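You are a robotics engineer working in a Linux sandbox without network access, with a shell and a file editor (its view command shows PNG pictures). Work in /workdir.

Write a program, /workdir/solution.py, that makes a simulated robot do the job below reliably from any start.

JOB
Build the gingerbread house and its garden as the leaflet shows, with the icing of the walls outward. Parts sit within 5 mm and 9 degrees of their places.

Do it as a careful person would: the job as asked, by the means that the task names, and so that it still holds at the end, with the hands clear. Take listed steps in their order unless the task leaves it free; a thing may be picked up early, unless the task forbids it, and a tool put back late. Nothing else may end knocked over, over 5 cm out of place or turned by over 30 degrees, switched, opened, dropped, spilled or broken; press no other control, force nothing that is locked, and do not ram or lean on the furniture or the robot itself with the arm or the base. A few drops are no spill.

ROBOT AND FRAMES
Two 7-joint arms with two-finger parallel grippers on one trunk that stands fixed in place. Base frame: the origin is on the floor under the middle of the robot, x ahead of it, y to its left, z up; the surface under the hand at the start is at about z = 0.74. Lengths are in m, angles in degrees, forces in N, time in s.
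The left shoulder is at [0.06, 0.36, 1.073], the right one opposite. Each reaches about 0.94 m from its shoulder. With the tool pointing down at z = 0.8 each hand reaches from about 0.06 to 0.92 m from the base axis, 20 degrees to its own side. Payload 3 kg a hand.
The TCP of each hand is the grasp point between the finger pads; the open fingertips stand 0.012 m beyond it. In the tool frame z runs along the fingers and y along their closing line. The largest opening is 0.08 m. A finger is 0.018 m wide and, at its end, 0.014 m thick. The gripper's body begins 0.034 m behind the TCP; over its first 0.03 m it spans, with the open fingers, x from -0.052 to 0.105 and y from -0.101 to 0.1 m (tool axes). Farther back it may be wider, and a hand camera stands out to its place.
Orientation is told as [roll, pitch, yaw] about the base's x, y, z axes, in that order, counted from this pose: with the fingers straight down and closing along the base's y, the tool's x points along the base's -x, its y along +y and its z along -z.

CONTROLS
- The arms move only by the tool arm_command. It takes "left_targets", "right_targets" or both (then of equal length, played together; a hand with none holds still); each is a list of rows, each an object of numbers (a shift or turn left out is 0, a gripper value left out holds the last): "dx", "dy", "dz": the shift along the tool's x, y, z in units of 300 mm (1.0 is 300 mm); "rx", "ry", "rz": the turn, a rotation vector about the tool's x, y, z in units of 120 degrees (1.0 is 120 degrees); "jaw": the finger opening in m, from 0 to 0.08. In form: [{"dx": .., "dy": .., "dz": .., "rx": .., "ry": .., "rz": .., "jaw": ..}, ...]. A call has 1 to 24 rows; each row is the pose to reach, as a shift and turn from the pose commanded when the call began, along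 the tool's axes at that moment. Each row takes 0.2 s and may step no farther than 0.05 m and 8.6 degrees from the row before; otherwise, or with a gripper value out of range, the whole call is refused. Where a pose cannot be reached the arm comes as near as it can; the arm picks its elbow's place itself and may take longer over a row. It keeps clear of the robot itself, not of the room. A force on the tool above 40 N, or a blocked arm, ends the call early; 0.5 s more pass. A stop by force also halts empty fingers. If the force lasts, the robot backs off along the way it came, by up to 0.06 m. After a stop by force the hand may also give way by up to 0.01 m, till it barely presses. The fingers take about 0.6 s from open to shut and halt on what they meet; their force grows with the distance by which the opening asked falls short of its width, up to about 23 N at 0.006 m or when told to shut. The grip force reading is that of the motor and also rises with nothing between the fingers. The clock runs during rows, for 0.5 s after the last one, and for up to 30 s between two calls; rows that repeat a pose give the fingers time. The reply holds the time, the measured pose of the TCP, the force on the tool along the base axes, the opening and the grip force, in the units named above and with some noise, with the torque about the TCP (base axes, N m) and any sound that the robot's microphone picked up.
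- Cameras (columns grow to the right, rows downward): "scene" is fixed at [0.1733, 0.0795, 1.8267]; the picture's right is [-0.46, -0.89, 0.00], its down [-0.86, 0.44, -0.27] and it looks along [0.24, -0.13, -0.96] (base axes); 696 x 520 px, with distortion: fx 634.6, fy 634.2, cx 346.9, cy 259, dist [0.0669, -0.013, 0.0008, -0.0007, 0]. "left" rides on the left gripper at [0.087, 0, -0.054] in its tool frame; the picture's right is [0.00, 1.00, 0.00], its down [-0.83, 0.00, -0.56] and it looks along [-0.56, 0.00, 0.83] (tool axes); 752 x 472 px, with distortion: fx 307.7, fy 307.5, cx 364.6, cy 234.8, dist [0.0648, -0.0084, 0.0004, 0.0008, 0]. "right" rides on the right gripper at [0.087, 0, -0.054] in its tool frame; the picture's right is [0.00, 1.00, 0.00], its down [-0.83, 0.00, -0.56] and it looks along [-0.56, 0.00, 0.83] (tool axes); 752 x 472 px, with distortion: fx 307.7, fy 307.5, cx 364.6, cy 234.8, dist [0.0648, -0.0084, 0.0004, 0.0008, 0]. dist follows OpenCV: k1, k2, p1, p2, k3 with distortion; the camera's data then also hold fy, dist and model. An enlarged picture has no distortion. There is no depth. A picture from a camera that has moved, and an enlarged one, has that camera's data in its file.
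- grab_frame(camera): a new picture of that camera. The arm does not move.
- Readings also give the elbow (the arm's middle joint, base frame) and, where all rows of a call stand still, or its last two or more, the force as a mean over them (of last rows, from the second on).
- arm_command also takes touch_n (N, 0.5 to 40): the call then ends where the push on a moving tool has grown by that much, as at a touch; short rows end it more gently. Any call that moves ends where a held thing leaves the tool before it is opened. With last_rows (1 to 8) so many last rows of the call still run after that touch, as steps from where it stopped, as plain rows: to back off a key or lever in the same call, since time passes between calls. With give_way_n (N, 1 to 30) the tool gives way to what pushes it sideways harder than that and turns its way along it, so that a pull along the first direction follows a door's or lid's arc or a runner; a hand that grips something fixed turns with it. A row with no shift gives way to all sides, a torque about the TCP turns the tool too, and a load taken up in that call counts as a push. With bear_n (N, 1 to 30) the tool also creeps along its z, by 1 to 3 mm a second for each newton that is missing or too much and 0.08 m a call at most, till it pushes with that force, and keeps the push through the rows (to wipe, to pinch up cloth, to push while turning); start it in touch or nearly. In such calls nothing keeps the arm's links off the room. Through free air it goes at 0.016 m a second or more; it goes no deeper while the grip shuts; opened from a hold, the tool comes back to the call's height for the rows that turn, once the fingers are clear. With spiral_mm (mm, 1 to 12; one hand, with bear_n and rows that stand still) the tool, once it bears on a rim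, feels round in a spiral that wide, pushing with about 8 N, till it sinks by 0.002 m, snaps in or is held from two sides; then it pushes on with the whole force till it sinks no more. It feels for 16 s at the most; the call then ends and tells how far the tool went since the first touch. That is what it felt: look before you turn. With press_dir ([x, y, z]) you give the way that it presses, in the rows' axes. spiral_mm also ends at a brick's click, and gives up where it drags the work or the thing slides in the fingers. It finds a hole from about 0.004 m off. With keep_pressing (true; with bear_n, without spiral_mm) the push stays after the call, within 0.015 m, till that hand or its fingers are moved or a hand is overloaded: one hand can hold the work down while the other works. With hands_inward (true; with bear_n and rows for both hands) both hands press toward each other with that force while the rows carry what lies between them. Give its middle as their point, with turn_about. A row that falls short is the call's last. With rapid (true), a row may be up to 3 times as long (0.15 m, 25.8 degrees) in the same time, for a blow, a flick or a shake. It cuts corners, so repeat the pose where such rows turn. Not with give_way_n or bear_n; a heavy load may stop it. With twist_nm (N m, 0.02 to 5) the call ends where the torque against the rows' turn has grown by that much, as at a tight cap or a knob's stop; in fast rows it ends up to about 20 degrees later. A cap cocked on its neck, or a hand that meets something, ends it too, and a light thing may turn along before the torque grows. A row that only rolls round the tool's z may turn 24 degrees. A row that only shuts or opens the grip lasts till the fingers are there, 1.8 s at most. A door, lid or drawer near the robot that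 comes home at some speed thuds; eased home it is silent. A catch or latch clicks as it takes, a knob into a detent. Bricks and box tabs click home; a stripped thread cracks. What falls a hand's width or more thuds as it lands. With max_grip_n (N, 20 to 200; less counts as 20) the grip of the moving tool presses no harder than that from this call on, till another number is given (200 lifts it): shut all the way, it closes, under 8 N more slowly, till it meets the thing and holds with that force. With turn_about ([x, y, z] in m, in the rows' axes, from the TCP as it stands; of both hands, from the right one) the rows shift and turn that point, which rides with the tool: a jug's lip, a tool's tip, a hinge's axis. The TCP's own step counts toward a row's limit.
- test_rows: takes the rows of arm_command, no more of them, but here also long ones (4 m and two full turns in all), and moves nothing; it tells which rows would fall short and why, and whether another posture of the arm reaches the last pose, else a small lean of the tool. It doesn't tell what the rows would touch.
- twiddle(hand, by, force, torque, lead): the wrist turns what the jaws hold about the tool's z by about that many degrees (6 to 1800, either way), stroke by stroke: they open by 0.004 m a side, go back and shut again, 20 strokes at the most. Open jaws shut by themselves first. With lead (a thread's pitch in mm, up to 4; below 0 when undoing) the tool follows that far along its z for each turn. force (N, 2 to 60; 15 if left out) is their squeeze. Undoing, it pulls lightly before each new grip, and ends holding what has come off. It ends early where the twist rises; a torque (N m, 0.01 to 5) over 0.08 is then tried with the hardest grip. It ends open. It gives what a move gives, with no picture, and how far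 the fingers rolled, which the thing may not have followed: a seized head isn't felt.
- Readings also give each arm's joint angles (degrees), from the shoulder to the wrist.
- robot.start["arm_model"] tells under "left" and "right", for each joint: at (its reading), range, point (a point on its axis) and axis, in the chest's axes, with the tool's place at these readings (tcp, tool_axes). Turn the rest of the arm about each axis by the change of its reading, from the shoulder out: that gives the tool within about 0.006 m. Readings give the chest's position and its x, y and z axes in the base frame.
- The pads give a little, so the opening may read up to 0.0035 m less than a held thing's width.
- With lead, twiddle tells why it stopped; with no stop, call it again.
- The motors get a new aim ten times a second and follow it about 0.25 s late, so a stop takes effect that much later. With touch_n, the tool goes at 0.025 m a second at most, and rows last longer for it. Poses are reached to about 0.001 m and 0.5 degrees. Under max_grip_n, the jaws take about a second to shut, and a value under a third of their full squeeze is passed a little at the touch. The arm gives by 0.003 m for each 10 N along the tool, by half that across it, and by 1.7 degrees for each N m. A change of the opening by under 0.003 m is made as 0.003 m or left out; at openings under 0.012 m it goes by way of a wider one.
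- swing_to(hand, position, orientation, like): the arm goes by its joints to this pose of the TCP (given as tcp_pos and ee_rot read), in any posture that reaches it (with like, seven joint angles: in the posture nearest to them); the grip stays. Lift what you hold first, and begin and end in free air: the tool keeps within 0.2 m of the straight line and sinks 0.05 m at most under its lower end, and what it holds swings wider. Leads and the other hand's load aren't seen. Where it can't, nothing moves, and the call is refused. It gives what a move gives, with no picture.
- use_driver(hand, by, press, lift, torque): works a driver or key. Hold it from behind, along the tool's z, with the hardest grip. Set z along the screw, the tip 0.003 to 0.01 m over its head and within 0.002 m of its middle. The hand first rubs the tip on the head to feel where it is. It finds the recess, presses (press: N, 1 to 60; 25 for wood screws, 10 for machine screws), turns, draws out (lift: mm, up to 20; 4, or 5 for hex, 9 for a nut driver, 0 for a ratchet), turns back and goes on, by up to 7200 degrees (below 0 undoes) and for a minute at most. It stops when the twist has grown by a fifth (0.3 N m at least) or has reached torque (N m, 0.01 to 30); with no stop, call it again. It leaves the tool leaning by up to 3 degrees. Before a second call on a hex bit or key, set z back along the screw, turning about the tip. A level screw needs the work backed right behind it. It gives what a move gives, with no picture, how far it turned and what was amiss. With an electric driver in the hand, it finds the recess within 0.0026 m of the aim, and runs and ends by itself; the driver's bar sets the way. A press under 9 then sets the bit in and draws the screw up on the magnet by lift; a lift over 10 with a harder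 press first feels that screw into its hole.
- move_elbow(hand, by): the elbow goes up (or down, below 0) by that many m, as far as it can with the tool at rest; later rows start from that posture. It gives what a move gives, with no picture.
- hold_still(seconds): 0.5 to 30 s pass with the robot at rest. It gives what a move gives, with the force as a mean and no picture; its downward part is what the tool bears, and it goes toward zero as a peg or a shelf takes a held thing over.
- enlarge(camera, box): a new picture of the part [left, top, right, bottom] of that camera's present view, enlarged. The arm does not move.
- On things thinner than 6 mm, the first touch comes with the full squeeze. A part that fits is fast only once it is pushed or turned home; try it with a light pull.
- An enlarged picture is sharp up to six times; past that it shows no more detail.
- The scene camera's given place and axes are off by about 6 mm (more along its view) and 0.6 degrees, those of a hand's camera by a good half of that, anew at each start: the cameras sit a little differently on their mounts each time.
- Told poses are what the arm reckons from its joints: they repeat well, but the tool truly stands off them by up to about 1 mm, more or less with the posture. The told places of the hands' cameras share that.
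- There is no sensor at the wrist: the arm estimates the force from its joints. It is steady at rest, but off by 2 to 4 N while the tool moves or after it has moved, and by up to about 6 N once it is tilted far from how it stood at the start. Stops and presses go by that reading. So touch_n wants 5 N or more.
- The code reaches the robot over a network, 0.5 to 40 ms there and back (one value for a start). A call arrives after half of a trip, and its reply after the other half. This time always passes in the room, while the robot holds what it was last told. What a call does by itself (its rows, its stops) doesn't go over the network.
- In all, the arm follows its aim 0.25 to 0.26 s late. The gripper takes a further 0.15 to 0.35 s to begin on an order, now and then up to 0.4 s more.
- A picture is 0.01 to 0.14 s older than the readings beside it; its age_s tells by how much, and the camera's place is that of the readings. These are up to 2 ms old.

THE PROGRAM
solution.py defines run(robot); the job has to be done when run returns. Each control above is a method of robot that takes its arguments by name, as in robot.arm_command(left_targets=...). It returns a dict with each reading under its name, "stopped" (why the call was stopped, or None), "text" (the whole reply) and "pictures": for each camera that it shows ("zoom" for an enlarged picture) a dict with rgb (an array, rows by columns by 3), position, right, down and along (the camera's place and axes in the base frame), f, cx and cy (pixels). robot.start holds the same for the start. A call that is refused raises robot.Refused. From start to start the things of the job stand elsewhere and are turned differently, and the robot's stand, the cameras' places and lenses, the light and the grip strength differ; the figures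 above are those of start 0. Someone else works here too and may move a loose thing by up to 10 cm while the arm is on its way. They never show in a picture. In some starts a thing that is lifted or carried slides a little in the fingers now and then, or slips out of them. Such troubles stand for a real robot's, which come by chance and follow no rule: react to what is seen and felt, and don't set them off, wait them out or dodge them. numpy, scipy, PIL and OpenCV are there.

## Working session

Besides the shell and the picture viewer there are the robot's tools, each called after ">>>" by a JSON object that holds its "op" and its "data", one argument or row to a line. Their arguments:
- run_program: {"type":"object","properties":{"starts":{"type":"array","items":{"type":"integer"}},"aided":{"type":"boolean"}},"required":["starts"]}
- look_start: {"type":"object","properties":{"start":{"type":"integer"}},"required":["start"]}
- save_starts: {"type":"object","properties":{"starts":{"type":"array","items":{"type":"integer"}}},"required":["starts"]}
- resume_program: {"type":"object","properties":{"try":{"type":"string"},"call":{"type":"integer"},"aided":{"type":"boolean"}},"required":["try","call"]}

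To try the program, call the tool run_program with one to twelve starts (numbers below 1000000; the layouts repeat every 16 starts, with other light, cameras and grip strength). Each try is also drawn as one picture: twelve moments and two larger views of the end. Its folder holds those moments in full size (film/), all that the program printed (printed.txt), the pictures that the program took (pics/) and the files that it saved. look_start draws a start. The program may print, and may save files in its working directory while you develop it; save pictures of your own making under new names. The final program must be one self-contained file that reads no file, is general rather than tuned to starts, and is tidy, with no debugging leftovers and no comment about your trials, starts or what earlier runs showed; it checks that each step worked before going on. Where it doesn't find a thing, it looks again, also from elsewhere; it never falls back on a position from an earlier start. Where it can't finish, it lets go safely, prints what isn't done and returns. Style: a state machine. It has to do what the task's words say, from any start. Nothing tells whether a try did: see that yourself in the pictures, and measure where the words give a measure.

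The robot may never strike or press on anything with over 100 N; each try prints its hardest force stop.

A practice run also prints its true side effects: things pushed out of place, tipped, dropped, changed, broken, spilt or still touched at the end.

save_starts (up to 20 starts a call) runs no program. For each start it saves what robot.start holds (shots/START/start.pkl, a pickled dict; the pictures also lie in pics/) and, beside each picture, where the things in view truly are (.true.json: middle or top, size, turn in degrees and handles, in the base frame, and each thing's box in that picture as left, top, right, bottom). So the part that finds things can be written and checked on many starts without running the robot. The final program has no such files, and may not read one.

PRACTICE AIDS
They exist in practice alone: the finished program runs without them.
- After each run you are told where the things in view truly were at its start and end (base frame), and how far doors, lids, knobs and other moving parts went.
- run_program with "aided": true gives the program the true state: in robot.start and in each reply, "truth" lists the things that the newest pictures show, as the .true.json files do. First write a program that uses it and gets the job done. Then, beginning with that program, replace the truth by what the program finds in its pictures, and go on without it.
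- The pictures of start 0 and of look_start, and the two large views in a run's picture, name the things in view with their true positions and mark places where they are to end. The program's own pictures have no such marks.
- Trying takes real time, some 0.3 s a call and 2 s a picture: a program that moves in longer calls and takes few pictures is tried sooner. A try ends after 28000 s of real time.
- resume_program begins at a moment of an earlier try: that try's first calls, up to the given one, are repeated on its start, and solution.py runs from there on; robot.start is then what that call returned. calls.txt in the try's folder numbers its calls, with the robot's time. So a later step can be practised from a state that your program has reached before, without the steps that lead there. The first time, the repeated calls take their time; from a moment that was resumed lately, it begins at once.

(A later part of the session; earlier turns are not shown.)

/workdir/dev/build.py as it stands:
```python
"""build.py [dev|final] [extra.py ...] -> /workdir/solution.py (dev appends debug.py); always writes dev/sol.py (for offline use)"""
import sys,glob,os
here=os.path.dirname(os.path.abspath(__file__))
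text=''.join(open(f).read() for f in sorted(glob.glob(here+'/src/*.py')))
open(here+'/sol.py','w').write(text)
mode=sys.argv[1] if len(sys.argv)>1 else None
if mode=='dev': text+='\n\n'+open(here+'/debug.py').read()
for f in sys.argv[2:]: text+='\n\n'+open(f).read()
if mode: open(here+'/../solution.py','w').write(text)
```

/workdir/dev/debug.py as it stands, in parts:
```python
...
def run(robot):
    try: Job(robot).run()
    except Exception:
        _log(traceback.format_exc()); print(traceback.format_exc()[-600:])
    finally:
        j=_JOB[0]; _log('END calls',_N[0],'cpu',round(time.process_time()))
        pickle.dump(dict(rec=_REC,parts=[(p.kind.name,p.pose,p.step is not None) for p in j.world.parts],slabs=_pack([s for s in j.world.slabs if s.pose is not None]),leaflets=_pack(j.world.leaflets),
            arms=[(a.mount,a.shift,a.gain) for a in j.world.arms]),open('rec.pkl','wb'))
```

View /workdir/start0/pics/000_scene.png

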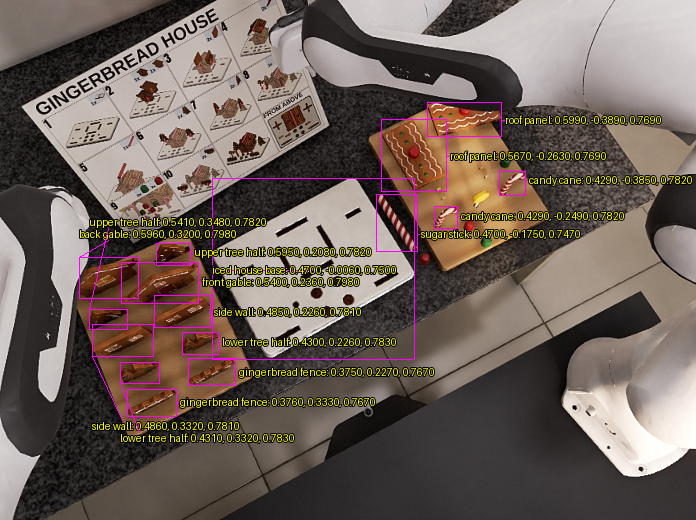

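```bash
cd /workdir; cat dev/x.py; ls runs/011_start17 runs/011_start17/film; nproc; tail -30 runs/020_start17/log.txt
```

```text
def run(robot):
    j=Job(robot); _JOB[0]=j; w=j.world; w.survey(); L=open('grip.txt','w',buffering=1)
    x=round(w.base.pose[0,3]); 
    cond={439:0,565:1,470:2,420:3}[min((439,565,470,420),key=lambda v:abs(v-x))]
    R={0:[(1,20,200,1),(0,2.2,200,12)],1:[(0,20,20,1),(1,20,20,1)],2:[(0,2.0,200,12),(0,2.6,200,12)],3:[(0,1.8,200,12),(1,2.3,200,12)]}[cond]
    G={0:[(20,200,1),(2,200,8),(2.5,200,8),(3,200,8)],1:[(20,20,1),(1.5,200,8),(4,200,4),(2,200,8)],2:[(2,200,8)]*4,3:[(2.5,200,8)]*4}[cond]
    ops=[(p,*R.pop(0)) for p in w.parts if p.kind is ROOF_PANEL]+[(p,None,*G.pop(0)) for p in w.parts if 'gum' in p.kind.name]
    ops+=[(p,None,*[(30,200,1),(30,20,1),(2,200,6),(1,200,6)][cond]) for p in w.parts if p.kind.name in('sugar stick','lollipop','candy cane')]
    for p,ax,d,mx,n in ops:
        try:
            if p.pose is None: continue
            j.part=p; j.study()
            kind=p.kind if ax is None else p.kind._replace(holds=p.kind.holds[2*ax:2*ax+2])
            arm=w.arms[1]; pl=w.planner(arm,p); best=None
            for h in kind.holds:
                st=pl.best_stance(pl.stances(levelled(kind,p.pose)@kind.spins@h.tool,h.width,((0,0),)),best[0].cost if best else np.inf)
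                if st: best=st,h
            if not best: print(p.kind.name,'no stance',file=L); continue
            st,h=best; arm.grip(h.width+2*st.gap); up=raised(backed_off(st.tool),35)
            w.bring(w.planner(arm),up,arm.chain.follow(st.joints,up)); arm.move(backed_off(st.tool),5,touch=10); arm.move(st.tool,2.5,touch=8); out=[]
            for i in range(n):
                arm.command([{'jaw':max(h.width-d,0)/1000}],max_grip_n=mx); a='%.1f/%.0f'%(arm.opening,arm.reading('gripper_force'))
                w.rig.call('hold_still',seconds=3 if n==1 else 1); b='%.1f/%.0f'%(arm.opening,arm.reading('gripper_force')); out.append(a if a==b else a+'>'+b)
                arm.grip(h.width+2*st.gap)
            print(p.kind.name,p.centre.round(),'ax',ax,'w',h.width,'d',d,'max',mx,' '.join(out),file=L); arm.move(up)
        except Setback as e: print(p.kind.name,'setback',e,file=L)
runs/011_start17:
calls.txt
film
film.png
log.txt
pics
printed.txt
rec.pkl
solution.py

runs/011_start17/film:
00_0s.png
01_36s.png
02_61s.png
03_109s.png
04_153s.png
05_195s.png
06_269s.png
07_333s.png
08_463s.png
09_641s.png
10_718s.png
11_814s.png
2
      at [ 323.3 -248.2  757.9   -0.     0.    20.3]
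   #44 refine GREEN_GUMDROP v[53, 57, 60] q=0.99/1.00 d=[ -0.3   0.5  -0.7   0.5   0.4 -39.7]
      at [ 314.6 -344.   758.    -0.    -0.    11.9]
-1 STUDY call 60 clock 88
   #45 refine ROOF v[63, 67] q=0.98/0.98 d=[   0.1    0.3    0.4    0.3    0.2 -180. ] T [-0.2  0.4 -0.9] 0
      at [ 505.2 -326.4  759.    -0.1    0.2  -91.6]
-1 STUDY call 76 clock 133
   #46 refine ROOF v[79, 83] q=0.99/0.99 d=[ 0.3 -0.1  0.7  0.1  0.2 -0.1] T [-0.2 -0.5 -0.6] 0
      at [ 520.2 -215.5  758.6    0.1    0.2 -109.6]
-1 STUDY call 124 clock 202
   #47 refine RED_GUMDROP v[127, 131] q=0.82/0.65 d=[ -1.    1.8   8.1  35.6 -10.4  24. ]
      at [ 425.3 -151.5  760.3 -177.1   -3.4  166.7]
-1 STUDY call 131 clock 212
   #48 refine RED_GUMDROP v[134, 138] q=0.92/1.00 d=[-0.   0.6  0.7 -1.4 -0.2 -0.1]
      at [ 349.8 -117.8  749.2 -178.5   88.3   79.4]
-1 STUDY call 168 clock 268
   #49 refine GREEN_GUMDROP v[172, 176] q=0.94/0.89 d=[-0.6  0.2 -0.   0.   0.1  0.2]
      at [ 322.6 -248.2  757.9    0.     0.1   20.4]
-1 STUDY call 179 clock 289
   #50 refine GREEN_GUMDROP v[183, 187] q=1.00/1.00 d=[-0.2 -0.2  0.1  0.1  0.1  9.1]
      at [ 314.5 -344.2  758.1    0.1    0.1   21. ]
-1 STUDY call 218 clock 354
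   #51 fit_part CANE v[223, 227] q=0.61/0.24 d=[-0.2  1.5  0.5  1.4  0.5 -1.5] T [ 0.5  0.1 -0.8] 3
-1 STUDY call 236 clock 388
   #52 fit_part CANE v[239, 243] q=0.82/0.71 d=[-0.7  0.8  0.3  0.4  0.4 -1.7] T [-0.1  0.4 -0.3] 3
-1 STUDY call 251 clock 415
   #53 refine STICK v[254, 258] q=0.85/0.74 d=[   0.     0.6   -0.1 -180.    -0.     0.1] T [1.2 0.1 0.6] 0
      at [ 415.8 -272.1  764.4  -10.6   89.9 -102.3]
-1 STUDY call 258 clock 425
   #54 fit_part LOLLIPOP v[261, 265] q=0.83/1.00 d=[-0.1 -0.3 -0.3  0.5 -0.3 -0.2]
```

```bash
cd /workdir; for d in runs/01[2-9]* runs/020*; do echo "== $d"; cat $d/grip.txt 2>/dev/null | cut -c1-260 | head -14; head -c 900 $d/printed.txt | head -12 | cut -c1-200; done 2>/dev/null | head -220
```

```text
== runs/012_start18
0 20.3 0.1 20.3 0.0 
0.5 19.5 1.5 19.5 1.5 
1 19.5 2.4 19.5 2.8 []
1.5 19.2 3.6 19.2 2.8 
2 18.7 3.9 18.2 1.5 
2.5 18.2 3.0 18.2 3.2 
3 18.2 3.1 18.2 3.4 
4 17.7 6.0 17.7 5.4 
5 17.4 8.6 17.4 8.6 
7 16.6 18.0 16.6 17.8 []
== runs/013_start16
0 8.0 0.1 8.0 0.0 
0.5 8.4 0.0 8.4 0.1 
1 7.7 2.9 7.7 3.1 []
1.5 7.7 6.6 7.7 6.4 
2 7.3 7.7 7.3 7.4 
2.5 7.3 8.3 7.3 8.5 
3 6.3 23.6 6.3 23.9 
4 5.9 10.3 5.9 10.6 
5 5.9 13.1 5.9 12.5 
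7 4.9 32.7 4.9 33.3 []
== runs/014_start18
== runs/015_start16
== runs/016_start18
== runs/017_start18
== runs/018_start18
== runs/019_start16
== runs/020_start16
roof panel [ 599. -389.  770.] ax 0 w 20 d 2.0 max 200 19.2/4 19.2/4 19.2/3>18.9/5 19.2/4 19.2/4 18.9/5>18.9/6 19.2/5>19.2/4 19.2/4 18.9/6>18.9/5 19.2/5>19.2/4 19.2/4 18.9/5>18.9/6
roof panel [ 568. -263.  770.] ax 0 w 20 d 2.6 max 200 18.9/7>18.9/6 18.9/8>18.5/7 18.5/8 19.2/5>18.9/5 18.9/6 18.5/7 19.2/5>18.5/8 19.2/5>18.9/4 18.9/6 18.9/8>18.5/7 19.2/5>18.5/8 19.2/4>18.9/5
red gumdrop [ 399. -282.  769.] ax None w 17.5 d 2 max 200 16.4/5 16.4/3>16.4/4 16.4/4>16.4/3 16.4/3>16.4/4 16.4/4>16.4/3 16.4/3 16.4/3 16.4/3
red gumdrop [ 386. -187.  750.] ax None w 17.5 d 2 max 200 16.4/4>16.4/3 16.4/3 16.4/3 16.4/3>16.4/4 16.4/3>16.4/4 16.4/3 16.4/3 16.4/3>16.4/4
green gumdrop [ 475. -403.  769.] ax None w 17.5 d 2 max 200 16.4/3>16.4/4 16.4/3>16.4/4 16.4/3>16.4/4 16.4/3>16.4/4 16.4/3 16.4/4 16.4/3 16.4/4
green gumdrop [ 360. -294.  769.] ax None w 17.5 d 2 max 200 16.4/3 16.4/3 16.4/3 16.4/3 16.4/4 16.4/4 16.4/4>16.4/3 16.4/3>16.4/4
candy cane [ 429. -248.  783.] ax None w 9.8 d 2 max 200 9.5/9>9.5/8 9.5/8 9.5/8 9.5/8>9.5/7 9.5/8 9.5/8
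candy cane [ 429. -384.  783.] ax None w 9.8 d 2 max 200 9.5/8 9.5/9>9.5/8 9.5/8 9.5/8 9.5/8 9.5/8
sugar stick no stance
lollipop [ 429. -315.  781.] ax None w 30 d 2 max 200 25.9/25>25.9/24 28.3/1>28.3/2 27.6/6>27.6/5 27.6/6 27.6/6 28.3/3>28.3/2
== runs/020_start17
roof panel [ 505. -326.  770.] ax 1 w 20 d 20 max 200 17.0/24>16.6/24
roof panel [ 520. -216.  770.] ax 0 w 20 d 2.2 max 200 19.2/5>19.2/4 18.9/6>18.9/5 19.2/3 19.2/6>18.9/5 19.2/4>19.2/3 18.9/5 19.2/3 18.9/6 19.2/4 18.9/6>18.9/5 19.2/3>19.2/4 19.2/6>18.9/6
red gumdrop no stance
red gumdrop [ 348. -128.  749.] ax None w 17.5 d 2 max 200 16.6/6 17.0/3 16.6/6 17.0/3 16.6/6 17.0/4>17.0/3 16.6/9>16.6/5 16.6/5>16.6/6
green gumdrop setback no free way for the right arm
green gumdrop [ 314. -344.  768.] ax None w 17.5 d 3 max 200 16.3/5 16.3/4 16.3/5 16.3/5 16.3/5 16.3/5 16.3/5>16.3/4 16.3/4>16.3/5
candy cane [ 370. -204.  783.] ax None w 9.8 d 30 max 200 9.2/24
candy cane [ 367. -341.  782.] ax None w 9.8 d 30 max 200 8.9/24
sugar stick no stance
lollipop [ 369. -271.  780.] ax None w 30 d 30 max 200 25.5/23
== runs/020_start18
roof panel [ 608. -424.  769.] ax 0 w 20 d 20 max 20 17.9/18>17.9/19
roof panel [ 611. -320.  769.] ax 1 w 20 d 20 max 20 17.7/18>17.7/19
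red gumdrop [ 592. -249.  750.] ax None w 17.5 d 20 max 20 15.3/17
red gumdrop [ 424. -265.  767.] ax None w 17.5 d 1.5 max 200 13.8/25>13.5/24 15.6/0 15.6/0 15.6/0 15.6/0 15.6/0 15.6/0 15.6/0
green gumdrop [ 682. -543.  748.] ax None w 17.5 d 4 max 200 16.1/10>16.1/9 16.1/10 16.1/10>16.1/11 16.1/10
green gumdrop no stance
candy cane [ 472. -303.  782.] ax None w 9.8 d 30 max 20 9.1/21
candy cane [ 469. -438.  781.] ax None w 9.8 d 30 max 20 9.1/23
sugar stick [ 518. -370.  764.] ax None w 14 d 30 max 20 13.3/20
lollipop [ 400. -198.  745.] ax None w 30 d 30 max 20 26.3/18>26.3/17
== runs/020_start21
roof panel [ 535. -164.  770.] ax 0 w 20 d 1.8 max 200 17.8/0>17.1/25 19.1/2>18.9/2 18.9/3>18.7/2 18.9/3>18.7/2 18.9/3>18.7/3 18.9/3>18.7/3 18.9/2>18.7/2 18.9/2>18.7/3 18.9/3>18.7/3 18.9/3>18.7/2 18.9/3>18.7/2 18.9/2>18.7/2
roof panel [ 539. -317.  770.] ax 1 w 20 d 2.3 max 200 19.3/4>18.7/6 19.1/6>18.9/6 18.9/5 19.1/6>18.9/6 19.1/6>19.1/5 19.1/6>18.9/5 19.1/5>19.1/6 19.1/6>18.9/6 19.1/6>18.9/6 18.9/6>18.9/5 18.9/6>18.9/5 19.1/5
red gumdrop [ 446. -100.  751.] ax None w 17.5 d 2.5 max 200 16.5/4 16.2/6 16.3/5>16.3/6 16.3/6>16.2/6 16.2/7 16.3/5 16.2/6 16.3/6>16.2/6
red gumdrop [ 416. -170.  769.] ax None w 17.5 d 2.5 max 200 16.1/6 16.5/4>16.5/3 16.2/5 16.2/6>16.1/6 16.1/6 15.9/9>16.2/5 16.2/6 16.2/5>16.2/6
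green gumdrop [ 377. -241.  769.] ax None w 17.5 d 2.5 max 200 16.2/6>16.2/5 16.2/6 16.2/6 16.2/6 16.2/5 16.2/6 16.2/6 16.2/6
green gumdrop [ 349. -348.  769.] ax None w 17.5 d 2.5 max 200 16.1/6 16.3/3 16.1/6 16.5/3>16.5/4 16.2/6>16.1/6 16.5/3>16.5/4 16.2/6>16.1/5 16.1/6
candy cane [ 379. -199.  783.] ax None w 9.8 d 1 max 200 9.7/4 9.5/14 9.5/15 9.5/15>9.5/16 9.5/15 9.5/15
candy cane [ 378. -335.  783.] ax None w 9.8 d 1 max 200 9.5/15 9.7/3 9.5/14 9.5/14>9.5/15 9.5/15 9.7/2
sugar stick [ 315. -112.  747.] ax None w 14 d 1 max 200 13.7/3>13.7/2 13.7/3>13.7/2 13.7/3>13.7/2 13.8/3>13.8/2 13.7/3>13.7/2 13.7/2
lollipop no stance
```

```bash
cd /workdir; for d in runs/01[4-9]*; do echo "== $d"; ls $d | tr '\n' ' '; echo; head -c 1500 $d/printed.txt | cut -c1-300; tail -25 $d/solution.py | grep -n "jaw\|grip" | cut -c1-220; done 2>/dev/null | head -120
```

```text
== runs/014_start18
calls.txt film film.png log.txt pics printed.txt solution.py 
5:    def g(o,n=1): return robot.arm_command(**{h+'_targets':[{'jaw':o/1000}]*n})
13:        print(d,' '.join('%.1f/%.1f'%(r[h+'_grip_width']*1000,r[h+'_gripper_force']) for r in R),'size',a,size(),file=L)
== runs/015_start16
calls.txt film film.png log.txt pics printed.txt solution.py 
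5:    def g(o,n=1): return robot.arm_command(**{h+'_targets':[{'jaw':o/1000}]*n})
13:        print(d,' '.join('%.1f/%.1f'%(r[h+'_grip_width']*1000,r[h+'_gripper_force']) for r in R),'size',a,size(),file=L)
== runs/016_start18
calls.txt film film.png log.txt pics printed.txt solution.py 
4:    def rd(r): return '%.1f/%.0f'%(r[h+'_grip_width']*1000,r[h+'_gripper_force'])
5:    def g(o,n=1,**k): return robot.arm_command(**{h+'_targets':[dict(jaw=o/1000,**k)]*n})
10:            v=np.array([r[h+'_grip_width']*1000 for r in(r0,r1)]); fin.append(v[1])
== runs/017_start18
calls.txt film film.png log.txt printed.txt solution.py 
4:    def rd(r): return '%.1f/%.0f'%(r[h+'_grip_width']*1000,r[h+'_gripper_force'])
5:    def g(o,n=1,**k): return robot.arm_command(**{h+'_targets':[dict(jaw=o/1000)]*n},**k)
9:        if r[h+'_gripper_force']>0.9: break
11:    for name,a,d,k in (('far',10,.4,{}),('far',10,.8,{}),('far',10,1.5,{}),('far',10,3,{}),('near',2.5,.8,{}),('near',1.8,1.5,{}),('max',10,.8,dict(max_grip_n=20)),('max',10,1.5,dict(max_grip_n=20))):
15:            out.append(rd(r0)+('' if abs(r0[h+'_gripper_force']-r1[h+'_gripper_force'])<2 else '>'+rd(r1)))
== runs/018_start18
calls.txt film film.png log.txt printed.txt solution.py 
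5:    def rd(r): return '%.1f/%.0f'%(r[h+'_grip_width']*1000,r[h+'_gripper_force'])
6:    def g(o,n=1,**k): return robot.arm_command(**{h+'_targets':[dict(jaw=o/1000)]*n},**k)
11:            out.append(rd(r0)+('' if abs(r0[h+'_gripper_force']-r1[h+'_gripper_force'])<1.5 else '>'+rd(r1)))
== runs/019_start16
calls.txt film film.png log.txt printed.txt solution.py 
5:    def rd(r): return '%.1f/%.0f'%(r[h+'_grip_width']*1000,r[h+'_gripper_force'])
6:    def g(o,n=1,**k): return robot.arm_command(**{h+'_targets':[dict(jaw=o/1000)]*n},**k)
11:            out.append(rd(r0)+('' if abs(r0[h+'_gripper_force']-r1[h+'_gripper_force'])<1.5 else '>'+rd(r1)))
```

```bash
cd /workdir; for d in runs/01[4-9]*; do echo "== $d"; head -c 2200 $d/log.txt | cut -c1-240; done; cat runs/019*/solution.py
```

```text
== runs/014_start18
size 524
0.4 19.8/1.3 19.5/1.6 19.5/2.1 19.5/1.4 19.5/1.4 size 521 524
0.7 17.2/27.1 16.1/24.7 19.2/0.1 19.2/0.1 19.2/0.1 size 507 506
1 19.2/0.0 19.2/0.1 19.2/0.1 19.2/0.0 19.2/0.0 size 507 507
1 19.2/0.0 19.2/0.1 19.2/0.0 19.2/0.1 19.2/0.1 size 507 507
1.2 19.2/0.1 19.2/0.1 19.2/0.0 19.2/0.0 19.2/0.1 size 507 506
1.2 19.2/0.0 19.2/0.0 19.2/0.2 19.2/0.0 19.2/0.0 size 507 506
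1.4 18.5/0.8 18.5/0.8 18.5/0.2 18.5/0.5 18.5/0.5 size 505 506
1.4 18.5/0.7 18.5/0.4 18.5/0.7 18.5/0.2 18.5/0.1 size 506 506
1.6 18.5/0.1 18.5/0.0 18.5/0.1 18.5/0.0 18.5/0.8 size 506 506
1.6 18.7/0.1 18.7/0.1 18.7/0.1 18.7/0.1 18.7/0.1 size 506 506
1.8 18.7/0.1 18.7/0.1 18.7/0.0 18.7/0.0 18.7/0.1 size 506 506
1.8 18.7/0.1 18.7/0.0 18.7/0.0 18.7/0.0 18.7/0.0 size 507 506
2 18.2/2.5 18.2/1.6 18.2/2.4 18.2/1.5 18.2/1.1 size 502 505
2 18.5/0.6 18.2/0.2 18.2/0.8 18.2/1.0 18.2/0.7 size 505 507
== runs/015_start16
size 711
0.5 6.6/20.5 7.7/0.1 7.3/0.6 7.3/1.0 7.3/0.6 size 711 711
1 7.3/1.4 7.3/1.6 7.3/1.5 7.3/1.4 7.3/1.4 size 711 712
1 7.3/2.2 7.3/1.7 7.3/2.1 7.3/1.8 7.3/2.2 size 711 711
1.3 7.3/2.4 7.3/1.6 7.3/2.5 7.3/2.3 7.3/2.6 size 711 711
1.3 7.3/2.6 7.3/2.6 7.3/2.1 7.3/2.3 7.3/2.5 size 711 711
1.6 7.3/2.7 7.3/2.5 7.3/2.7 7.3/2.4 7.3/2.5 size 711 711
1.6 7.3/2.3 7.3/2.4 7.3/2.5 7.3/2.4 7.3/2.1 size 712 712
2 11.2/0.0 5.9/27.1 5.9/26.5 5.9/26.4 5.9/26.7 size 711 711
2 6.3/2.9 6.3/3.1 6.3/2.4 6.3/3.0 6.3/2.8 size 711 711
2.3 6.3/4.3 6.3/5.0 6.3/4.3 6.3/5.6 6.3/4.9 size 711 711
2.3 6.6/0.1 6.6/0.1 6.6/0.0 6.6/0.0 6.6/0.1 size 711 711
2.6 6.3/3.9 6.3/4.1 6.3/3.3 6.3/3.1 6.3/3.6 size 711 711
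2.6 6.3/5.0 6.3/5.6 6.3/5.0 6.3/5.3 6.3/5.4 size 711 711
3 6.3/5.3 6.3/5.4 6.3/5.3 6.3/5.5 6.3/5.4 size 711 711
== runs/016_start18
big final 19.20+-0.00 0 []
small final 19.20+-0.00 0 []
moving final 19.20+-0.00 0 []
thin final 6.90+-0.46 4 ['7.8/0 7.8/0 7.8/0', '7.8/0 7.8/0 7.8/0', '6.0/0 6.0/0 6.0/0', '6.0/0 6.0/0 6.0/0']
== runs/017_start18
14.8/33 13.3/34
w 15.5 13.5/29
far 0.4 13.5/29 13.5/30 13.5/30 13.5/30 13.5/29 13.5/30 13.5/30 13.5/29 13.5/29 13.5/29 13.5/30 13.5/29 13.5/30 13.5/30 13.5/30 13.5/30 13.5/29 13.5/29 13.5/29 13.5/30
far 0.8 15.3/2 15.3/4 15.3/3 15.3/4 15.3/3 15.3/4 15.3/4 15.3/4 15.3/4 15.3/3 15.3/4 15.3/4 15.3/3 15.3/4 15.3/4 15.3/3 15.3/3 15.3/4 15.3/3 15.3/4
far 1.5 15.3/4 15.3/3 15.3/3 15.3/3 15.3/4 15.3/3 15.3/4 15.3/4 15.3/4 15.3/3 15.3/4 15.3/4 15.3/3 15.3/4 15.3/3 15.3/4 15.3/4 15.3/4 15.3/4 15.3/4
far 3 14.8/9 14.8/8 14.8/8 14.8/9 14.8/9 14.8/8 14.8/9 14.8/9 14.8/9 14.8/9 14.8/9 14.8/9 14.8/9 14.8/9 14.8/9 14.8/8 14.8/9 14.8/8 14.8/9 14.8/9
near 0.8 15.3/2 15.3/3 15.3/3 15.3/3 15.3/4 15.3/3 15.3/4 15.3/3 15.3/3 15.3/4 15.3/3 15.3/4 15.3/3 15.3/4 15.3/3 15.3/4 15.3/4 15.3/4 15.3/3 15.3/4
near 1.5 15.3/4 15.3/3 15.3/3 15.3/3 15.3/3 15.3/4 15.3/4 15.3/3>14.8/12 15.1/5 15.1/4 15.3/4 15.3/3 15.3/4 15.3/4 15.3/3 15.3/3 15.3/3 15.3/4 15.3/4 15.3/4
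max 0.8 15.3/4 15.3/4 15.3/4 13.5/31 15.3/3 13.5/32 15.3/3 13.5/32 15.3/3 15.3/4 15.3/4 15.3/4 14.8/32 15.3/3 15.3/3 15.3/4 15.3/3 15.3/4 15.3/3 15.3/4
max 1.5 15.3/4 15.3/4 15.3/4 15.1/5 15.1/4 15.3/4 15.3/4 15.3/4 15.3/3 15.1/5 15.3/5 15.3/4 15.3/4 15.3/5 15.3/3 15.3/3 15.3/4 15.3/3 15.3/4 15.3/3
== runs/018_start18
1.2 14 16.9/29>18.7/0 18.7/0 18.7/0 18.7/0 18.7/0 18.7/0 18.7/0 18.7/0 18.7/0 18.7/0 18.7/0 18.7/0 18.7/0 18.7/0
1.2 5 18.7/0 18.7/0 18.7/0 18.7/0 18.7/0 18.7/0 18.7/0 18.7/0 18.7/0 18.7/0 18.7/0 18.7/0 18.7/0 18.7/0
1.5 14 18.7/0 18.7/0 18.7/0 18.7/0 18.7/0 18.7/0 18.7/0 18.7/0 18.7/0 18.7/0 18.7/0 18.7/0 18.7/0 18.7/0
1.5 5 18.7/0 18.7/0 18.7/0 18.7/0 18.7/0 18.7/0 18.7/0 18.7/0 18.7/0 18.7/0 18.7/0 18.7/0 18.7/0 18.7/0
1.8 14 17.9/1 18.2/1 18.2/0 18.2/0 18.2/0 18.2/0 18.2/0 18.2/0 18.2/0 18.2/0 18.2/0 18.2/0 18.2/0 18.2/0
2.1 14 18.2/0 18.2/0 18.2/0 18.2/0 18.2/0 18.2/0 18.2/0 18.2/0 18.2/0 18.2/0 18.2/0 18.2/0 18.2/0 18.2/0
2.5 14 17.7/2 17.9/0 15.6/28 17.7/0 17.7/1 17.7/1 17.7/0 17.7/0 17.7/0 17.7/0 17.7/0 17.7/0 17.7/0 17.7/0
3 14 17.4/2 15.1/30 17.2/1 17.2/1 17.4/0 17.4/1 17.4/0 17.4/0 17.4/0 17.4/0 17.4/0 17.4/0 17.4/0 17.4/0
== runs/019_start16
1.2 14 7.7/5 11.5/0>7.0/2 7.0/3 7.0/3 7.0/3 7.0/3 7.0/2 7.0/4 7.0/3 7.0/3 7.0/3 7.0/3 7.0/3 7.0/3
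1.2 5 7.0/4 7.0/3 7.0/3 7.0/4 7.0/4 7.0/4 7.0/3 7.0/4 7.0/4 7.0/4 7.0/3 7.0/3 7.0/3 7.0/3
1.5 14 7.0/3 7.0/3 7.0/3 7.0/3 7.0/3 7.0/3 7.0/3 7.0/3 7.0/3 7.0/4 7.0/3 7.0/3 7.0/4 7.0/3
1.5 5 7.0/3 7.0/3 7.0/4 7.0/3 7.0/3 7.0/4 7.0/3 7.0/3 7.0/3 7.0/4 7.0/3 7.0/3 7.0/3 7.0/4
1.8 14 7.0/3 7.0/3 7.0/3 7.0/3 7.0/4 7.0/3 7.0/3 7.0/4 7.0/3 7.0/3 7.0/3 7.0/3 7.0/3 7.0/3
2.1 14 7.0/3 7.0/3 7.0/3 7.0/4 7.0/3 7.0/3 7.0/3 7.0/3 7.0/3 7.0/3 7.0/3 7.0/3 7.0/4 7.0/3
2.5 14 5.9/26 5.6/28 6.3/3 6.3/5 5.6/29 6.3/4 6.3/6 5.6/28 6.3/4 5.6/28 6.3/4 5.6/28 6.3/3 5.6/28
3 14 6.3/3 5.9/6 5.9/6 5.9/7 5.9/7 5.9/6 5.9/6 5.9/6 5.9/6 5.9/7 5.9/6 5.9/6 5.9/6 5.9/6
import numpy as np, itertools
def run(robot):
    s=robot.start; h='right' if s['right_tcp_pos'][2]<s['left_tcp_pos'][2] else 'left'
    w=20 if h=='right' else 8; L=open('log.txt','w')
    def rd(r): return '%.1f/%.0f'%(r[h+'_grip_width']*1000,r[h+'_gripper_force'])
    def g(o,n=1,**k): return robot.arm_command(**{h+'_targets':[dict(jaw=o/1000)]*n},**k)
    for d,a in ((1.2,14),(1.2,5),(1.5,14),(1.5,5),(1.8,14),(2.1,14),(2.5,14),(3,14)):
        out=[]
        for i in range(14):
            g(w+a,2); r0=g(w-d); r1=robot.hold_still(seconds=1.5)
            out.append(rd(r0)+('' if abs(r0[h+'_gripper_force']-r1[h+'_gripper_force'])<1.5 else '>'+rd(r1)))
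        print(d,a,' '.join(out),file=L)
```

```bash
cd /workdir; sed -i "s/arms=\[(a.mount,a.shift,a.gain) for a in j.world.arms\])/arms=[(a.mount,a.shift,a.gain) for a in j.world.arms],start=dict(robot.start),homes=[p.slab is not None for p in j.world.parts])/" dev/debug.py; echo "_STOP=0" > dev/s0.py; python dev/build.py dev dev/s0.py
```

```text
(no output)
```

>>> {"op": "run_program", "data": {
  "starts": [32,33,34,35,36,37,38,39]
}}

```text
start 32: the program ran to its end; ended at 96 s after 61 calls; force stops 0; side effects: none; picture: runs/021_start32/film.png
truly, at the start (base frame, m): iced house base middle [0.47, -0.006, 0.75], turned -88.0 degrees; back gable middle [0.596, 0.32, 0.798], turned -90.0 degrees; front gable middle [0.54, 0.237, 0.798], turned -90.0 degrees; side wall middle [0.486, 0.332, 0.781], turned -90.0 degrees; side wall middle [0.485, 0.226, 0.781], turned -90.0 degrees; lower tree half middle [0.431, 0.333, 0.783], turned -90.0 degrees; gingerbread fence middle [0.376, 0.333, 0.767], turned -90.0 degrees; lower tree half middle [0.43, 0.227, 0.783], turned -90.0 degrees; gingerbread fence middle [0.375, 0.227, 0.767], turned -90.0 degrees; upper tree half middle [0.595, 0.208, 0.782], turned -90.0 degrees; roof panel middle [0.567, -0.263, 0.769], turned -90.0 degrees; candy cane middle [0.429, -0.248, 0.782], turned -90.0 degrees; upper tree half middle [0.541, 0.349, 0.782], turned -90.0 degrees; roof panel middle [0.599, -0.389, 0.769], turned 169.0 degrees; candy cane middle [0.429, -0.384, 0.782], turned -90.0 degrees; sugar stick middle [0.47, -0.175, 0.747], turned 4.0 degrees
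truly, at the end (base frame, m): iced house base middle [0.47, -0.006, 0.75], turned -88.0 degrees; back gable middle [0.596, 0.32, 0.798], turned -90.0 degrees; front gable middle [0.54, 0.237, 0.798], turned -90.0 degrees; side wall middle [0.486, 0.332, 0.781], turned -90.0 degrees; side wall middle [0.485, 0.226, 0.781], turned -90.0 degrees; lower tree half middle [0.431, 0.333, 0.783], turned -90.0 degrees; gingerbread fence middle [0.376, 0.333, 0.767], turned -90.0 degrees; lower tree half middle [0.43, 0.227, 0.783], turned -90.0 degrees; gingerbread fence middle [0.375, 0.227, 0.767], turned -90.0 degrees; upper tree half middle [0.595, 0.208, 0.782], turned -90.0 degrees; roof panel middle [0.567, -0.263, 0.769], turned -90.0 degrees; candy cane middle [0.429, -0.248, 0.782], turned -90.0 degrees; upper tree half middle [0.541, 0.349, 0.782], turned -90.0 degrees; roof panel middle [0.599, -0.389, 0.769], turned 169.0 degrees; candy cane middle [0.429, -0.384, 0.782], turned -90.0 degrees; sugar stick middle [0.47, -0.175, 0.747], turned 4.0 degrees

start 33: the program ran to its end; ended at 99 s after 61 calls; force stops 0; side effects: none; picture: runs/021_start33/film.png
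truly, at the start (base frame, m): iced house base middle [0.439, 0.036, 0.75], turned -96.0 degrees; back gable middle [0.555, 0.367, 0.798], turned -90.0 degrees; front gable middle [0.5, 0.283, 0.798], turned -90.0 degrees; side wall middle [0.445, 0.378, 0.781], turned -90.0 degrees; side wall middle [0.445, 0.272, 0.781], turned -90.0 degrees; lower tree half middle [0.39, 0.378, 0.783], turned -90.0 degrees; gingerbread fence middle [0.335, 0.378, 0.767], turned -90.0 degrees; lower tree half middle [0.39, 0.272, 0.783], turned -90.0 degrees; gingerbread fence middle [0.335, 0.272, 0.767], turned -90.0 degrees; upper tree half middle [0.555, 0.255, 0.782], turned -90.0 degrees; roof panel middle [0.52, -0.216, 0.769], turned -110.0 degrees; candy cane middle [0.37, -0.204, 0.782], turned -92.0 degrees; upper tree half middle [0.5, 0.395, 0.782], turned -90.0 degrees; roof panel middle [0.505, -0.327, 0.769], turned -92.0 degrees; candy cane middle [0.367, -0.34, 0.782], turned -91.0 degrees; sugar stick middle [0.417, -0.272, 0.765], turned -92.0 degrees
truly, at the end (base frame, m): iced house base middle [0.439, 0.036, 0.75], turned -96.0 degrees; back gable middle [0.555, 0.367, 0.798], turned -90.0 degrees; front gable middle [0.5, 0.283, 0.798], turned -90.0 degrees; side wall middle [0.445, 0.378, 0.781], turned -90.0 degrees; side wall middle [0.445, 0.272, 0.781], turned -90.0 degrees; lower tree half middle [0.39, 0.378, 0.783], turned -90.0 degrees; gingerbread fence middle [0.335, 0.378, 0.767], turned -90.0 degrees; lower tree half middle [0.39, 0.272, 0.783], turned -90.0 degrees; gingerbread fence middle [0.335, 0.272, 0.767], turned -90.0 degrees; upper tree half middle [0.555, 0.255, 0.782], turned -90.0 degrees; roof panel middle [0.52, -0.216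, 0.769], turned -110.0 degrees; candy cane middle [0.37, -0.204, 0.782], turned -92.0 degrees; upper tree half middle [0.5, 0.395, 0.782], turned -90.0 degrees; roof panel middle [0.505, -0.327, 0.769], turned -92.0 degrees; candy cane middle [0.367, -0.34, 0.782], turned -91.0 degrees; sugar stick middle [0.417, -0.272, 0.765], turned -92.0 degrees

start 34: the program ran to its end; ended at 102 s after 61 calls; force stops 0; side effects: none; picture: runs/021_start34/film.png
truly, at the start (base frame, m): iced house base middle [0.565, -0.07, 0.75], turned -90.0 degrees; back gable middle [0.667, 0.257, 0.798], turned -92.0 degrees; front gable middle [0.609, 0.175, 0.798], turned -92.0 degrees; side wall middle [0.557, 0.271, 0.781], turned -92.0 degrees; side wall middle [0.554, 0.166, 0.781], turned -92.0 degrees; lower tree half middle [0.502, 0.273, 0.783], turned -92.0 degrees; gingerbread fence middle [0.447, 0.275, 0.767], turned -92.0 degrees; lower tree half middle [0.499, 0.167, 0.783], turned -92.0 degrees; gingerbread fence middle [0.444, 0.169, 0.767], turned -92.0 degrees; upper tree half middle [0.663, 0.145, 0.782], turned -92.0 degrees; roof panel middle [0.61, -0.32, 0.769], turned -91.0 degrees; candy cane middle [0.472, -0.303, 0.782], turned -91.0 degrees; upper tree half middle [0.612, 0.287, 0.782], turned -92.0 degrees; roof panel middle [0.608, -0.424, 0.769], turned -91.0 degrees; candy cane middle [0.469, -0.439, 0.782], turned -91.0 degrees; sugar stick middle [0.519, -0.37, 0.765], turned -91.0 degrees
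truly, at the end (base frame, m): iced house base middle [0.565, -0.07, 0.75], turned -90.0 degrees; back gable middle [0.667, 0.257, 0.798], turned -92.0 degrees; front gable middle [0.609, 0.175, 0.798], turned -92.0 degrees; side wall middle [0.557, 0.271, 0.781], turned -92.0 degrees; side wall middle [0.554, 0.166, 0.781], turned -92.0 degrees; lower tree half middle [0.502, 0.273, 0.783], turned -92.0 degrees; gingerbread fence middle [0.447, 0.275, 0.767], turned -92.0 degrees; lower tree half middle [0.499, 0.167, 0.783], turned -92.0 degrees; gingerbread fence middle [0.444, 0.169, 0.767], turned -92.0 degrees; upper tree half middle [0.663, 0.145, 0.782], turned -92.0 degrees; roof panel middle [0.61, -0.32, 0.769], turned -91.0 degrees; candy cane middle [0.472, -0.303, 0.782], turned -91.0 degrees; upper tree half middle [0.612, 0.287, 0.782], turned -92.0 degrees; roof panel middle [0.608, -0.424, 0.769], turned -91.0 degrees; candy cane middle [0.469, -0.439, 0.782], turned -91.0 degrees; sugar stick middle [0.519, -0.37, 0.765], turned -91.0 degrees

start 35: the program ran to its end; ended at 101 s after 61 calls; force stops 0; side effects: none; picture: runs/021_start35/film.png
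truly, at the start (base frame, m): iced house base middle [0.483, -0.002, 0.75], turned -90.0 degrees; back gable middle [0.555, 0.317, 0.798], turned -90.0 degrees; front gable middle [0.5, 0.233, 0.798], turned -90.0 degrees; side wall middle [0.445, 0.328, 0.781], turned -90.0 degrees; side wall middle [0.445, 0.222, 0.781], turned -90.0 degrees; lower tree half middle [0.39, 0.328, 0.783], turned -90.0 degrees; gingerbread fence middle [0.335, 0.328, 0.767], turned -90.0 degrees; lower tree half middle [0.39, 0.222, 0.783], turned -90.0 degrees; gingerbread fence middle [0.335, 0.222, 0.767], turned -90.0 degrees; upper tree half middle [0.555, 0.205, 0.782], turned -90.0 degrees; roof panel middle [0.529, -0.273, 0.769], turned -92.0 degrees; candy cane middle [0.392, -0.255, 0.782], turned -92.0 degrees; upper tree half middle [0.5, 0.345, 0.782], turned -90.0 degrees; roof panel middle [0.565, -0.396, 0.769], turned -95.0 degrees; candy cane middle [0.388, -0.39, 0.782], turned -91.0 degrees; sugar stick middle [0.438, -0.322, 0.765], turned -92.0 degrees
truly, at the end (base frame, m): iced house base middle [0.483, -0.002, 0.75], turned -90.0 degrees; back gable middle [0.555, 0.317, 0.798], turned -90.0 degrees; front gable middle [0.5, 0.233, 0.798], turned -90.0 degrees; side wall middle [0.445, 0.328, 0.781], turned -90.0 degrees; side wall middle [0.445, 0.222, 0.781], turned -90.0 degrees; lower tree half middle [0.39, 0.328, 0.783], turned -90.0 degrees; gingerbread fence middle [0.335, 0.328, 0.767], turned -90.0 degrees; lower tree half middle [0.39, 0.222, 0.783], turned -90.0 degrees; gingerbread fence middle [0.335, 0.222, 0.767], turned -90.0 degrees; upper tree half middle [0.555, 0.205, 0.782], turned -90.0 degrees; roof panel middle [0.529,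 -0.273, 0.769], turned -92.0 degrees; candy cane middle [0.392, -0.255, 0.782], turned -92.0 degrees; upper tree half middle [0.5, 0.345, 0.782], turned -90.0 degrees; roof panel middle [0.565, -0.396, 0.769], turned -95.0 degrees; candy cane middle [0.388, -0.39, 0.782], turned -91.0 degrees; sugar stick middle [0.438, -0.322, 0.765], turned -92.0 degrees

start 36: the program ran to its end; ended at 97 s after 61 calls; force stops 0; side effects: none; picture: runs/021_start36/film.png
truly, at the start (base frame, m): iced house base middle [0.487, 0.037, 0.75], turned -94.0 degrees; back gable middle [0.555, 0.367, 0.798], turned -90.0 degrees; front gable middle [0.5, 0.283, 0.798], turned -90.0 degrees; side wall middle [0.445, 0.378, 0.781], turned -90.0 degrees; side wall middle [0.445, 0.272, 0.781], turned -90.0 degrees; lower tree half middle [0.39, 0.378, 0.783], turned -90.0 degrees; gingerbread fence middle [0.335, 0.378, 0.767], turned -90.0 degrees; lower tree half middle [0.39, 0.272, 0.783], turned -90.0 degrees; gingerbread fence middle [0.335, 0.272, 0.767], turned -90.0 degrees; upper tree half middle [0.555, 0.255, 0.782], turned -90.0 degrees; roof panel middle [0.517, -0.213, 0.769], turned -90.0 degrees; candy cane middle [0.379, -0.199, 0.782], turned -90.0 degrees; upper tree half middle [0.5, 0.395, 0.782], turned -90.0 degrees; roof panel middle [0.581, -0.334, 0.769], turned 12.0 degrees; candy cane middle [0.379, -0.335, 0.782], turned -90.0 degrees; sugar stick middle [0.427, -0.265, 0.765], turned -90.0 degrees
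truly, at the end (base frame, m): iced house base middle [0.487, 0.037, 0.75], turned -94.0 degrees; back gable middle [0.555, 0.367, 0.798], turned -90.0 degrees; front gable middle [0.5, 0.283, 0.798], turned -90.0 degrees; side wall middle [0.445, 0.378, 0.781], turned -90.0 degrees; side wall middle [0.445, 0.272, 0.781], turned -90.0 degrees; lower tree half middle [0.39, 0.378, 0.783], turned -90.0 degrees; gingerbread fence middle [0.335, 0.378, 0.767], turned -90.0 degrees; lower tree half middle [0.39, 0.272, 0.783], turned -90.0 degrees; gingerbread fence middle [0.335, 0.272, 0.767], turned -90.0 degrees; upper tree half middle [0.555, 0.255, 0.782], turned -90.0 degrees; roof panel middle [0.517, -0.213, 0.769], turned -90.0 degrees; candy cane middle [0.379, -0.199, 0.782], turned -90.0 degrees; upper tree half middle [0.5, 0.395, 0.782], turned -90.0 degrees; roof panel middle [0.581, -0.334, 0.769], turned 12.0 degrees; candy cane middle [0.379, -0.335, 0.782], turned -90.0 degrees; sugar stick middle [0.427, -0.265, 0.765], turned -90.0 degrees

start 37: the program ran to its end; ended at 102 s after 59 calls; force stops 0; side effects: none; picture: runs/021_start37/film.png
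truly, at the start (base frame, m): iced house base middle [0.42, 0.025, 0.75], turned 178.0 degrees; back gable middle [0.552, 0.348, 0.798], turned -97.0 degrees; front gable middle [0.487, 0.272, 0.798], turned -97.0 degrees; side wall middle [0.445, 0.373, 0.781], turned -97.0 degrees; side wall middle [0.431, 0.268, 0.781], turned -97.0 degrees; lower tree half middle [0.39, 0.38, 0.783], turned -97.0 degrees; gingerbread fence middle [0.336, 0.388, 0.767], turned -97.0 degrees; lower tree half middle [0.376, 0.275, 0.783], turned -97.0 degrees; gingerbread fence middle [0.322, 0.282, 0.767], turned -97.0 degrees; upper tree half middle [0.538, 0.237, 0.782], turned -97.0 degrees; roof panel middle [0.535, -0.164, 0.769], turned -85.0 degrees; candy cane middle [0.379, -0.199, 0.782], turned -90.0 degrees; upper tree half middle [0.501, 0.383, 0.782], turned -97.0 degrees; roof panel middle [0.54, -0.317, 0.769], turned 28.0 degrees; candy cane middle [0.379, -0.335, 0.782], turned -90.0 degrees; sugar stick middle [0.316, -0.112, 0.747], turned -31.0 degrees
truly, at the end (base frame, m): iced house base middle [0.42, 0.025, 0.75], turned 178.0 degrees; back gable middle [0.552, 0.348, 0.798], turned -97.0 degrees; front gable middle [0.487, 0.272, 0.798], turned -97.0 degrees; side wall middle [0.445, 0.373, 0.781], turned -97.0 degrees; side wall middle [0.431, 0.268, 0.781], turned -97.0 degrees; lower tree half middle [0.39, 0.38, 0.783], turned -97.0 degrees; gingerbread fence middle [0.336, 0.388, 0.767], turned -97.0 degrees; lower tree half middle [0.376, 0.275, 0.783], turned -97.0 degrees; gingerbread fence middle [0.322, 0.282, 0.767], turned -97.0 degrees; upper tree half middle [0.538, 0.237, 0.782], turned -97.0 degrees; roof panel middle [0.535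, -0.164, 0.769], turned -85.0 degrees; candy cane middle [0.379, -0.199, 0.782], turned -90.0 degrees; upper tree half middle [0.501, 0.383, 0.782], turned -97.0 degrees; roof panel middle [0.54, -0.317, 0.769], turned 28.0 degrees; candy cane middle [0.379, -0.335, 0.782], turned -90.0 degrees; sugar stick middle [0.316, -0.112, 0.747], turned -31.0 degrees

start 38: the program ran to its end; ended at 101 s after 61 calls; force stops 0; side effects: none; picture: runs/021_start38/film.png
truly, at the start (base frame, m): iced house base middle [0.584, -0.016, 0.75], turned -91.0 degrees; back gable middle [0.654, 0.319, 0.798], turned -88.0 degrees; front gable middle [0.602, 0.233, 0.798], turned -88.0 degrees; side wall middle [0.544, 0.326, 0.781], turned -88.0 degrees; side wall middle [0.548, 0.22, 0.781], turned -88.0 degrees; lower tree half middle [0.489, 0.324, 0.783], turned -88.0 degrees; gingerbread fence middle [0.434, 0.322, 0.767], turned -88.0 degrees; lower tree half middle [0.493, 0.218, 0.783], turned -88.0 degrees; gingerbread fence middle [0.438, 0.216, 0.767], turned -88.0 degrees; upper tree half middle [0.658, 0.207, 0.782], turned -88.0 degrees; roof panel middle [0.616, -0.272, 0.769], turned -89.0 degrees; candy cane middle [0.477, -0.259, 0.782], turned -89.0 degrees; upper tree half middle [0.598, 0.345, 0.782], turned -88.0 degrees; roof panel middle [0.663, -0.387, 0.769], turned 150.0 degrees; candy cane middle [0.479, -0.395, 0.782], turned -89.0 degrees; sugar stick middle [0.526, -0.325, 0.765], turned -89.0 degrees
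truly, at the end (base frame, m): iced house base middle [0.584, -0.016, 0.75], turned -91.0 degrees; back gable middle [0.654, 0.319, 0.798], turned -88.0 degrees; front gable middle [0.602, 0.233, 0.798], turned -88.0 degrees; side wall middle [0.544, 0.326, 0.781], turned -88.0 degrees; side wall middle [0.548, 0.22, 0.781], turned -88.0 degrees; lower tree half middle [0.489, 0.324, 0.783], turned -88.0 degrees; gingerbread fence middle [0.434, 0.322, 0.767], turned -88.0 degrees; lower tree half middle [0.493, 0.218, 0.783], turned -88.0 degrees; gingerbread fence middle [0.438, 0.216, 0.767], turned -88.0 degrees; upper tree half middle [0.658, 0.207, 0.782], turned -88.0 degrees; roof panel middle [0.616, -0.272, 0.769], turned -89.0 degrees; candy cane middle [0.477, -0.259, 0.782], turned -89.0 degrees; upper tree half middle [0.598, 0.345, 0.782], turned -88.0 degrees; roof panel middle [0.663, -0.387, 0.769], turned 150.0 degrees; candy cane middle [0.479, -0.395, 0.782], turned -89.0 degrees; sugar stick middle [0.526, -0.325, 0.765], turned -89.0 degrees

start 39: the program ran to its end; ended at 97 s after 61 calls; force stops 0; side effects: none; picture: runs/021_start39/film.png
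truly, at the start (base frame, m): iced house base middle [0.471, -0.118, 0.75], turned -89.0 degrees; back gable middle [0.55, 0.206, 0.798], turned -94.0 degrees; front gable middle [0.488, 0.126, 0.798], turned -94.0 degrees; side wall middle [0.441, 0.225, 0.781], turned -94.0 degrees; side wall middle [0.433, 0.119, 0.781], turned -94.0 degrees; lower tree half middle [0.386, 0.229, 0.783], turned -94.0 degrees; gingerbread fence middle [0.331, 0.234, 0.767], turned -94.0 degrees; lower tree half middle [0.378, 0.124, 0.783], turned -94.0 degrees; gingerbread fence middle [0.323, 0.128, 0.767], turned -94.0 degrees; upper tree half middle [0.541, 0.094, 0.782], turned -94.0 degrees; roof panel middle [0.514, -0.376, 0.769], turned -92.0 degrees; candy cane middle [0.376, -0.357, 0.782], turned -92.0 degrees; upper tree half middle [0.497, 0.238, 0.782], turned -94.0 degrees; roof panel middle [0.586, -0.504, 0.768], turned -116.0 degrees; candy cane middle [0.372, -0.493, 0.782], turned -92.0 degrees; sugar stick middle [0.422, -0.425, 0.765], turned -92.0 degrees
truly, at the end (base frame, m): iced house base middle [0.471, -0.118, 0.75], turned -89.0 degrees; back gable middle [0.55, 0.206, 0.798], turned -94.0 degrees; front gable middle [0.488, 0.126, 0.798], turned -94.0 degrees; side wall middle [0.441, 0.225, 0.781], turned -94.0 degrees; side wall middle [0.433, 0.119, 0.781], turned -94.0 degrees; lower tree half middle [0.386, 0.229, 0.783], turned -94.0 degrees; gingerbread fence middle [0.331, 0.234, 0.767], turned -94.0 degrees; lower tree half middle [0.378, 0.124, 0.783], turned -94.0 degrees; gingerbread fence middle [0.323, 0.128, 0.767], turned -94.0 degrees; upper tree half middle [0.541, 0.094, 0.782], turned -94.0 degrees; roof panel middle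 [0.514, -0.376, 0.769], turned -92.0 degrees; candy cane middle [0.376, -0.357, 0.782], turned -92.0 degrees; upper tree half middle [0.497, 0.238, 0.782], turned -94.0 degrees; roof panel middle [0.586, -0.504, 0.768], turned -116.0 degrees; candy cane middle [0.372, -0.493, 0.782], turned -92.0 degrees; sugar stick middle [0.422, -0.425, 0.765], turned -92.0 degrees
```

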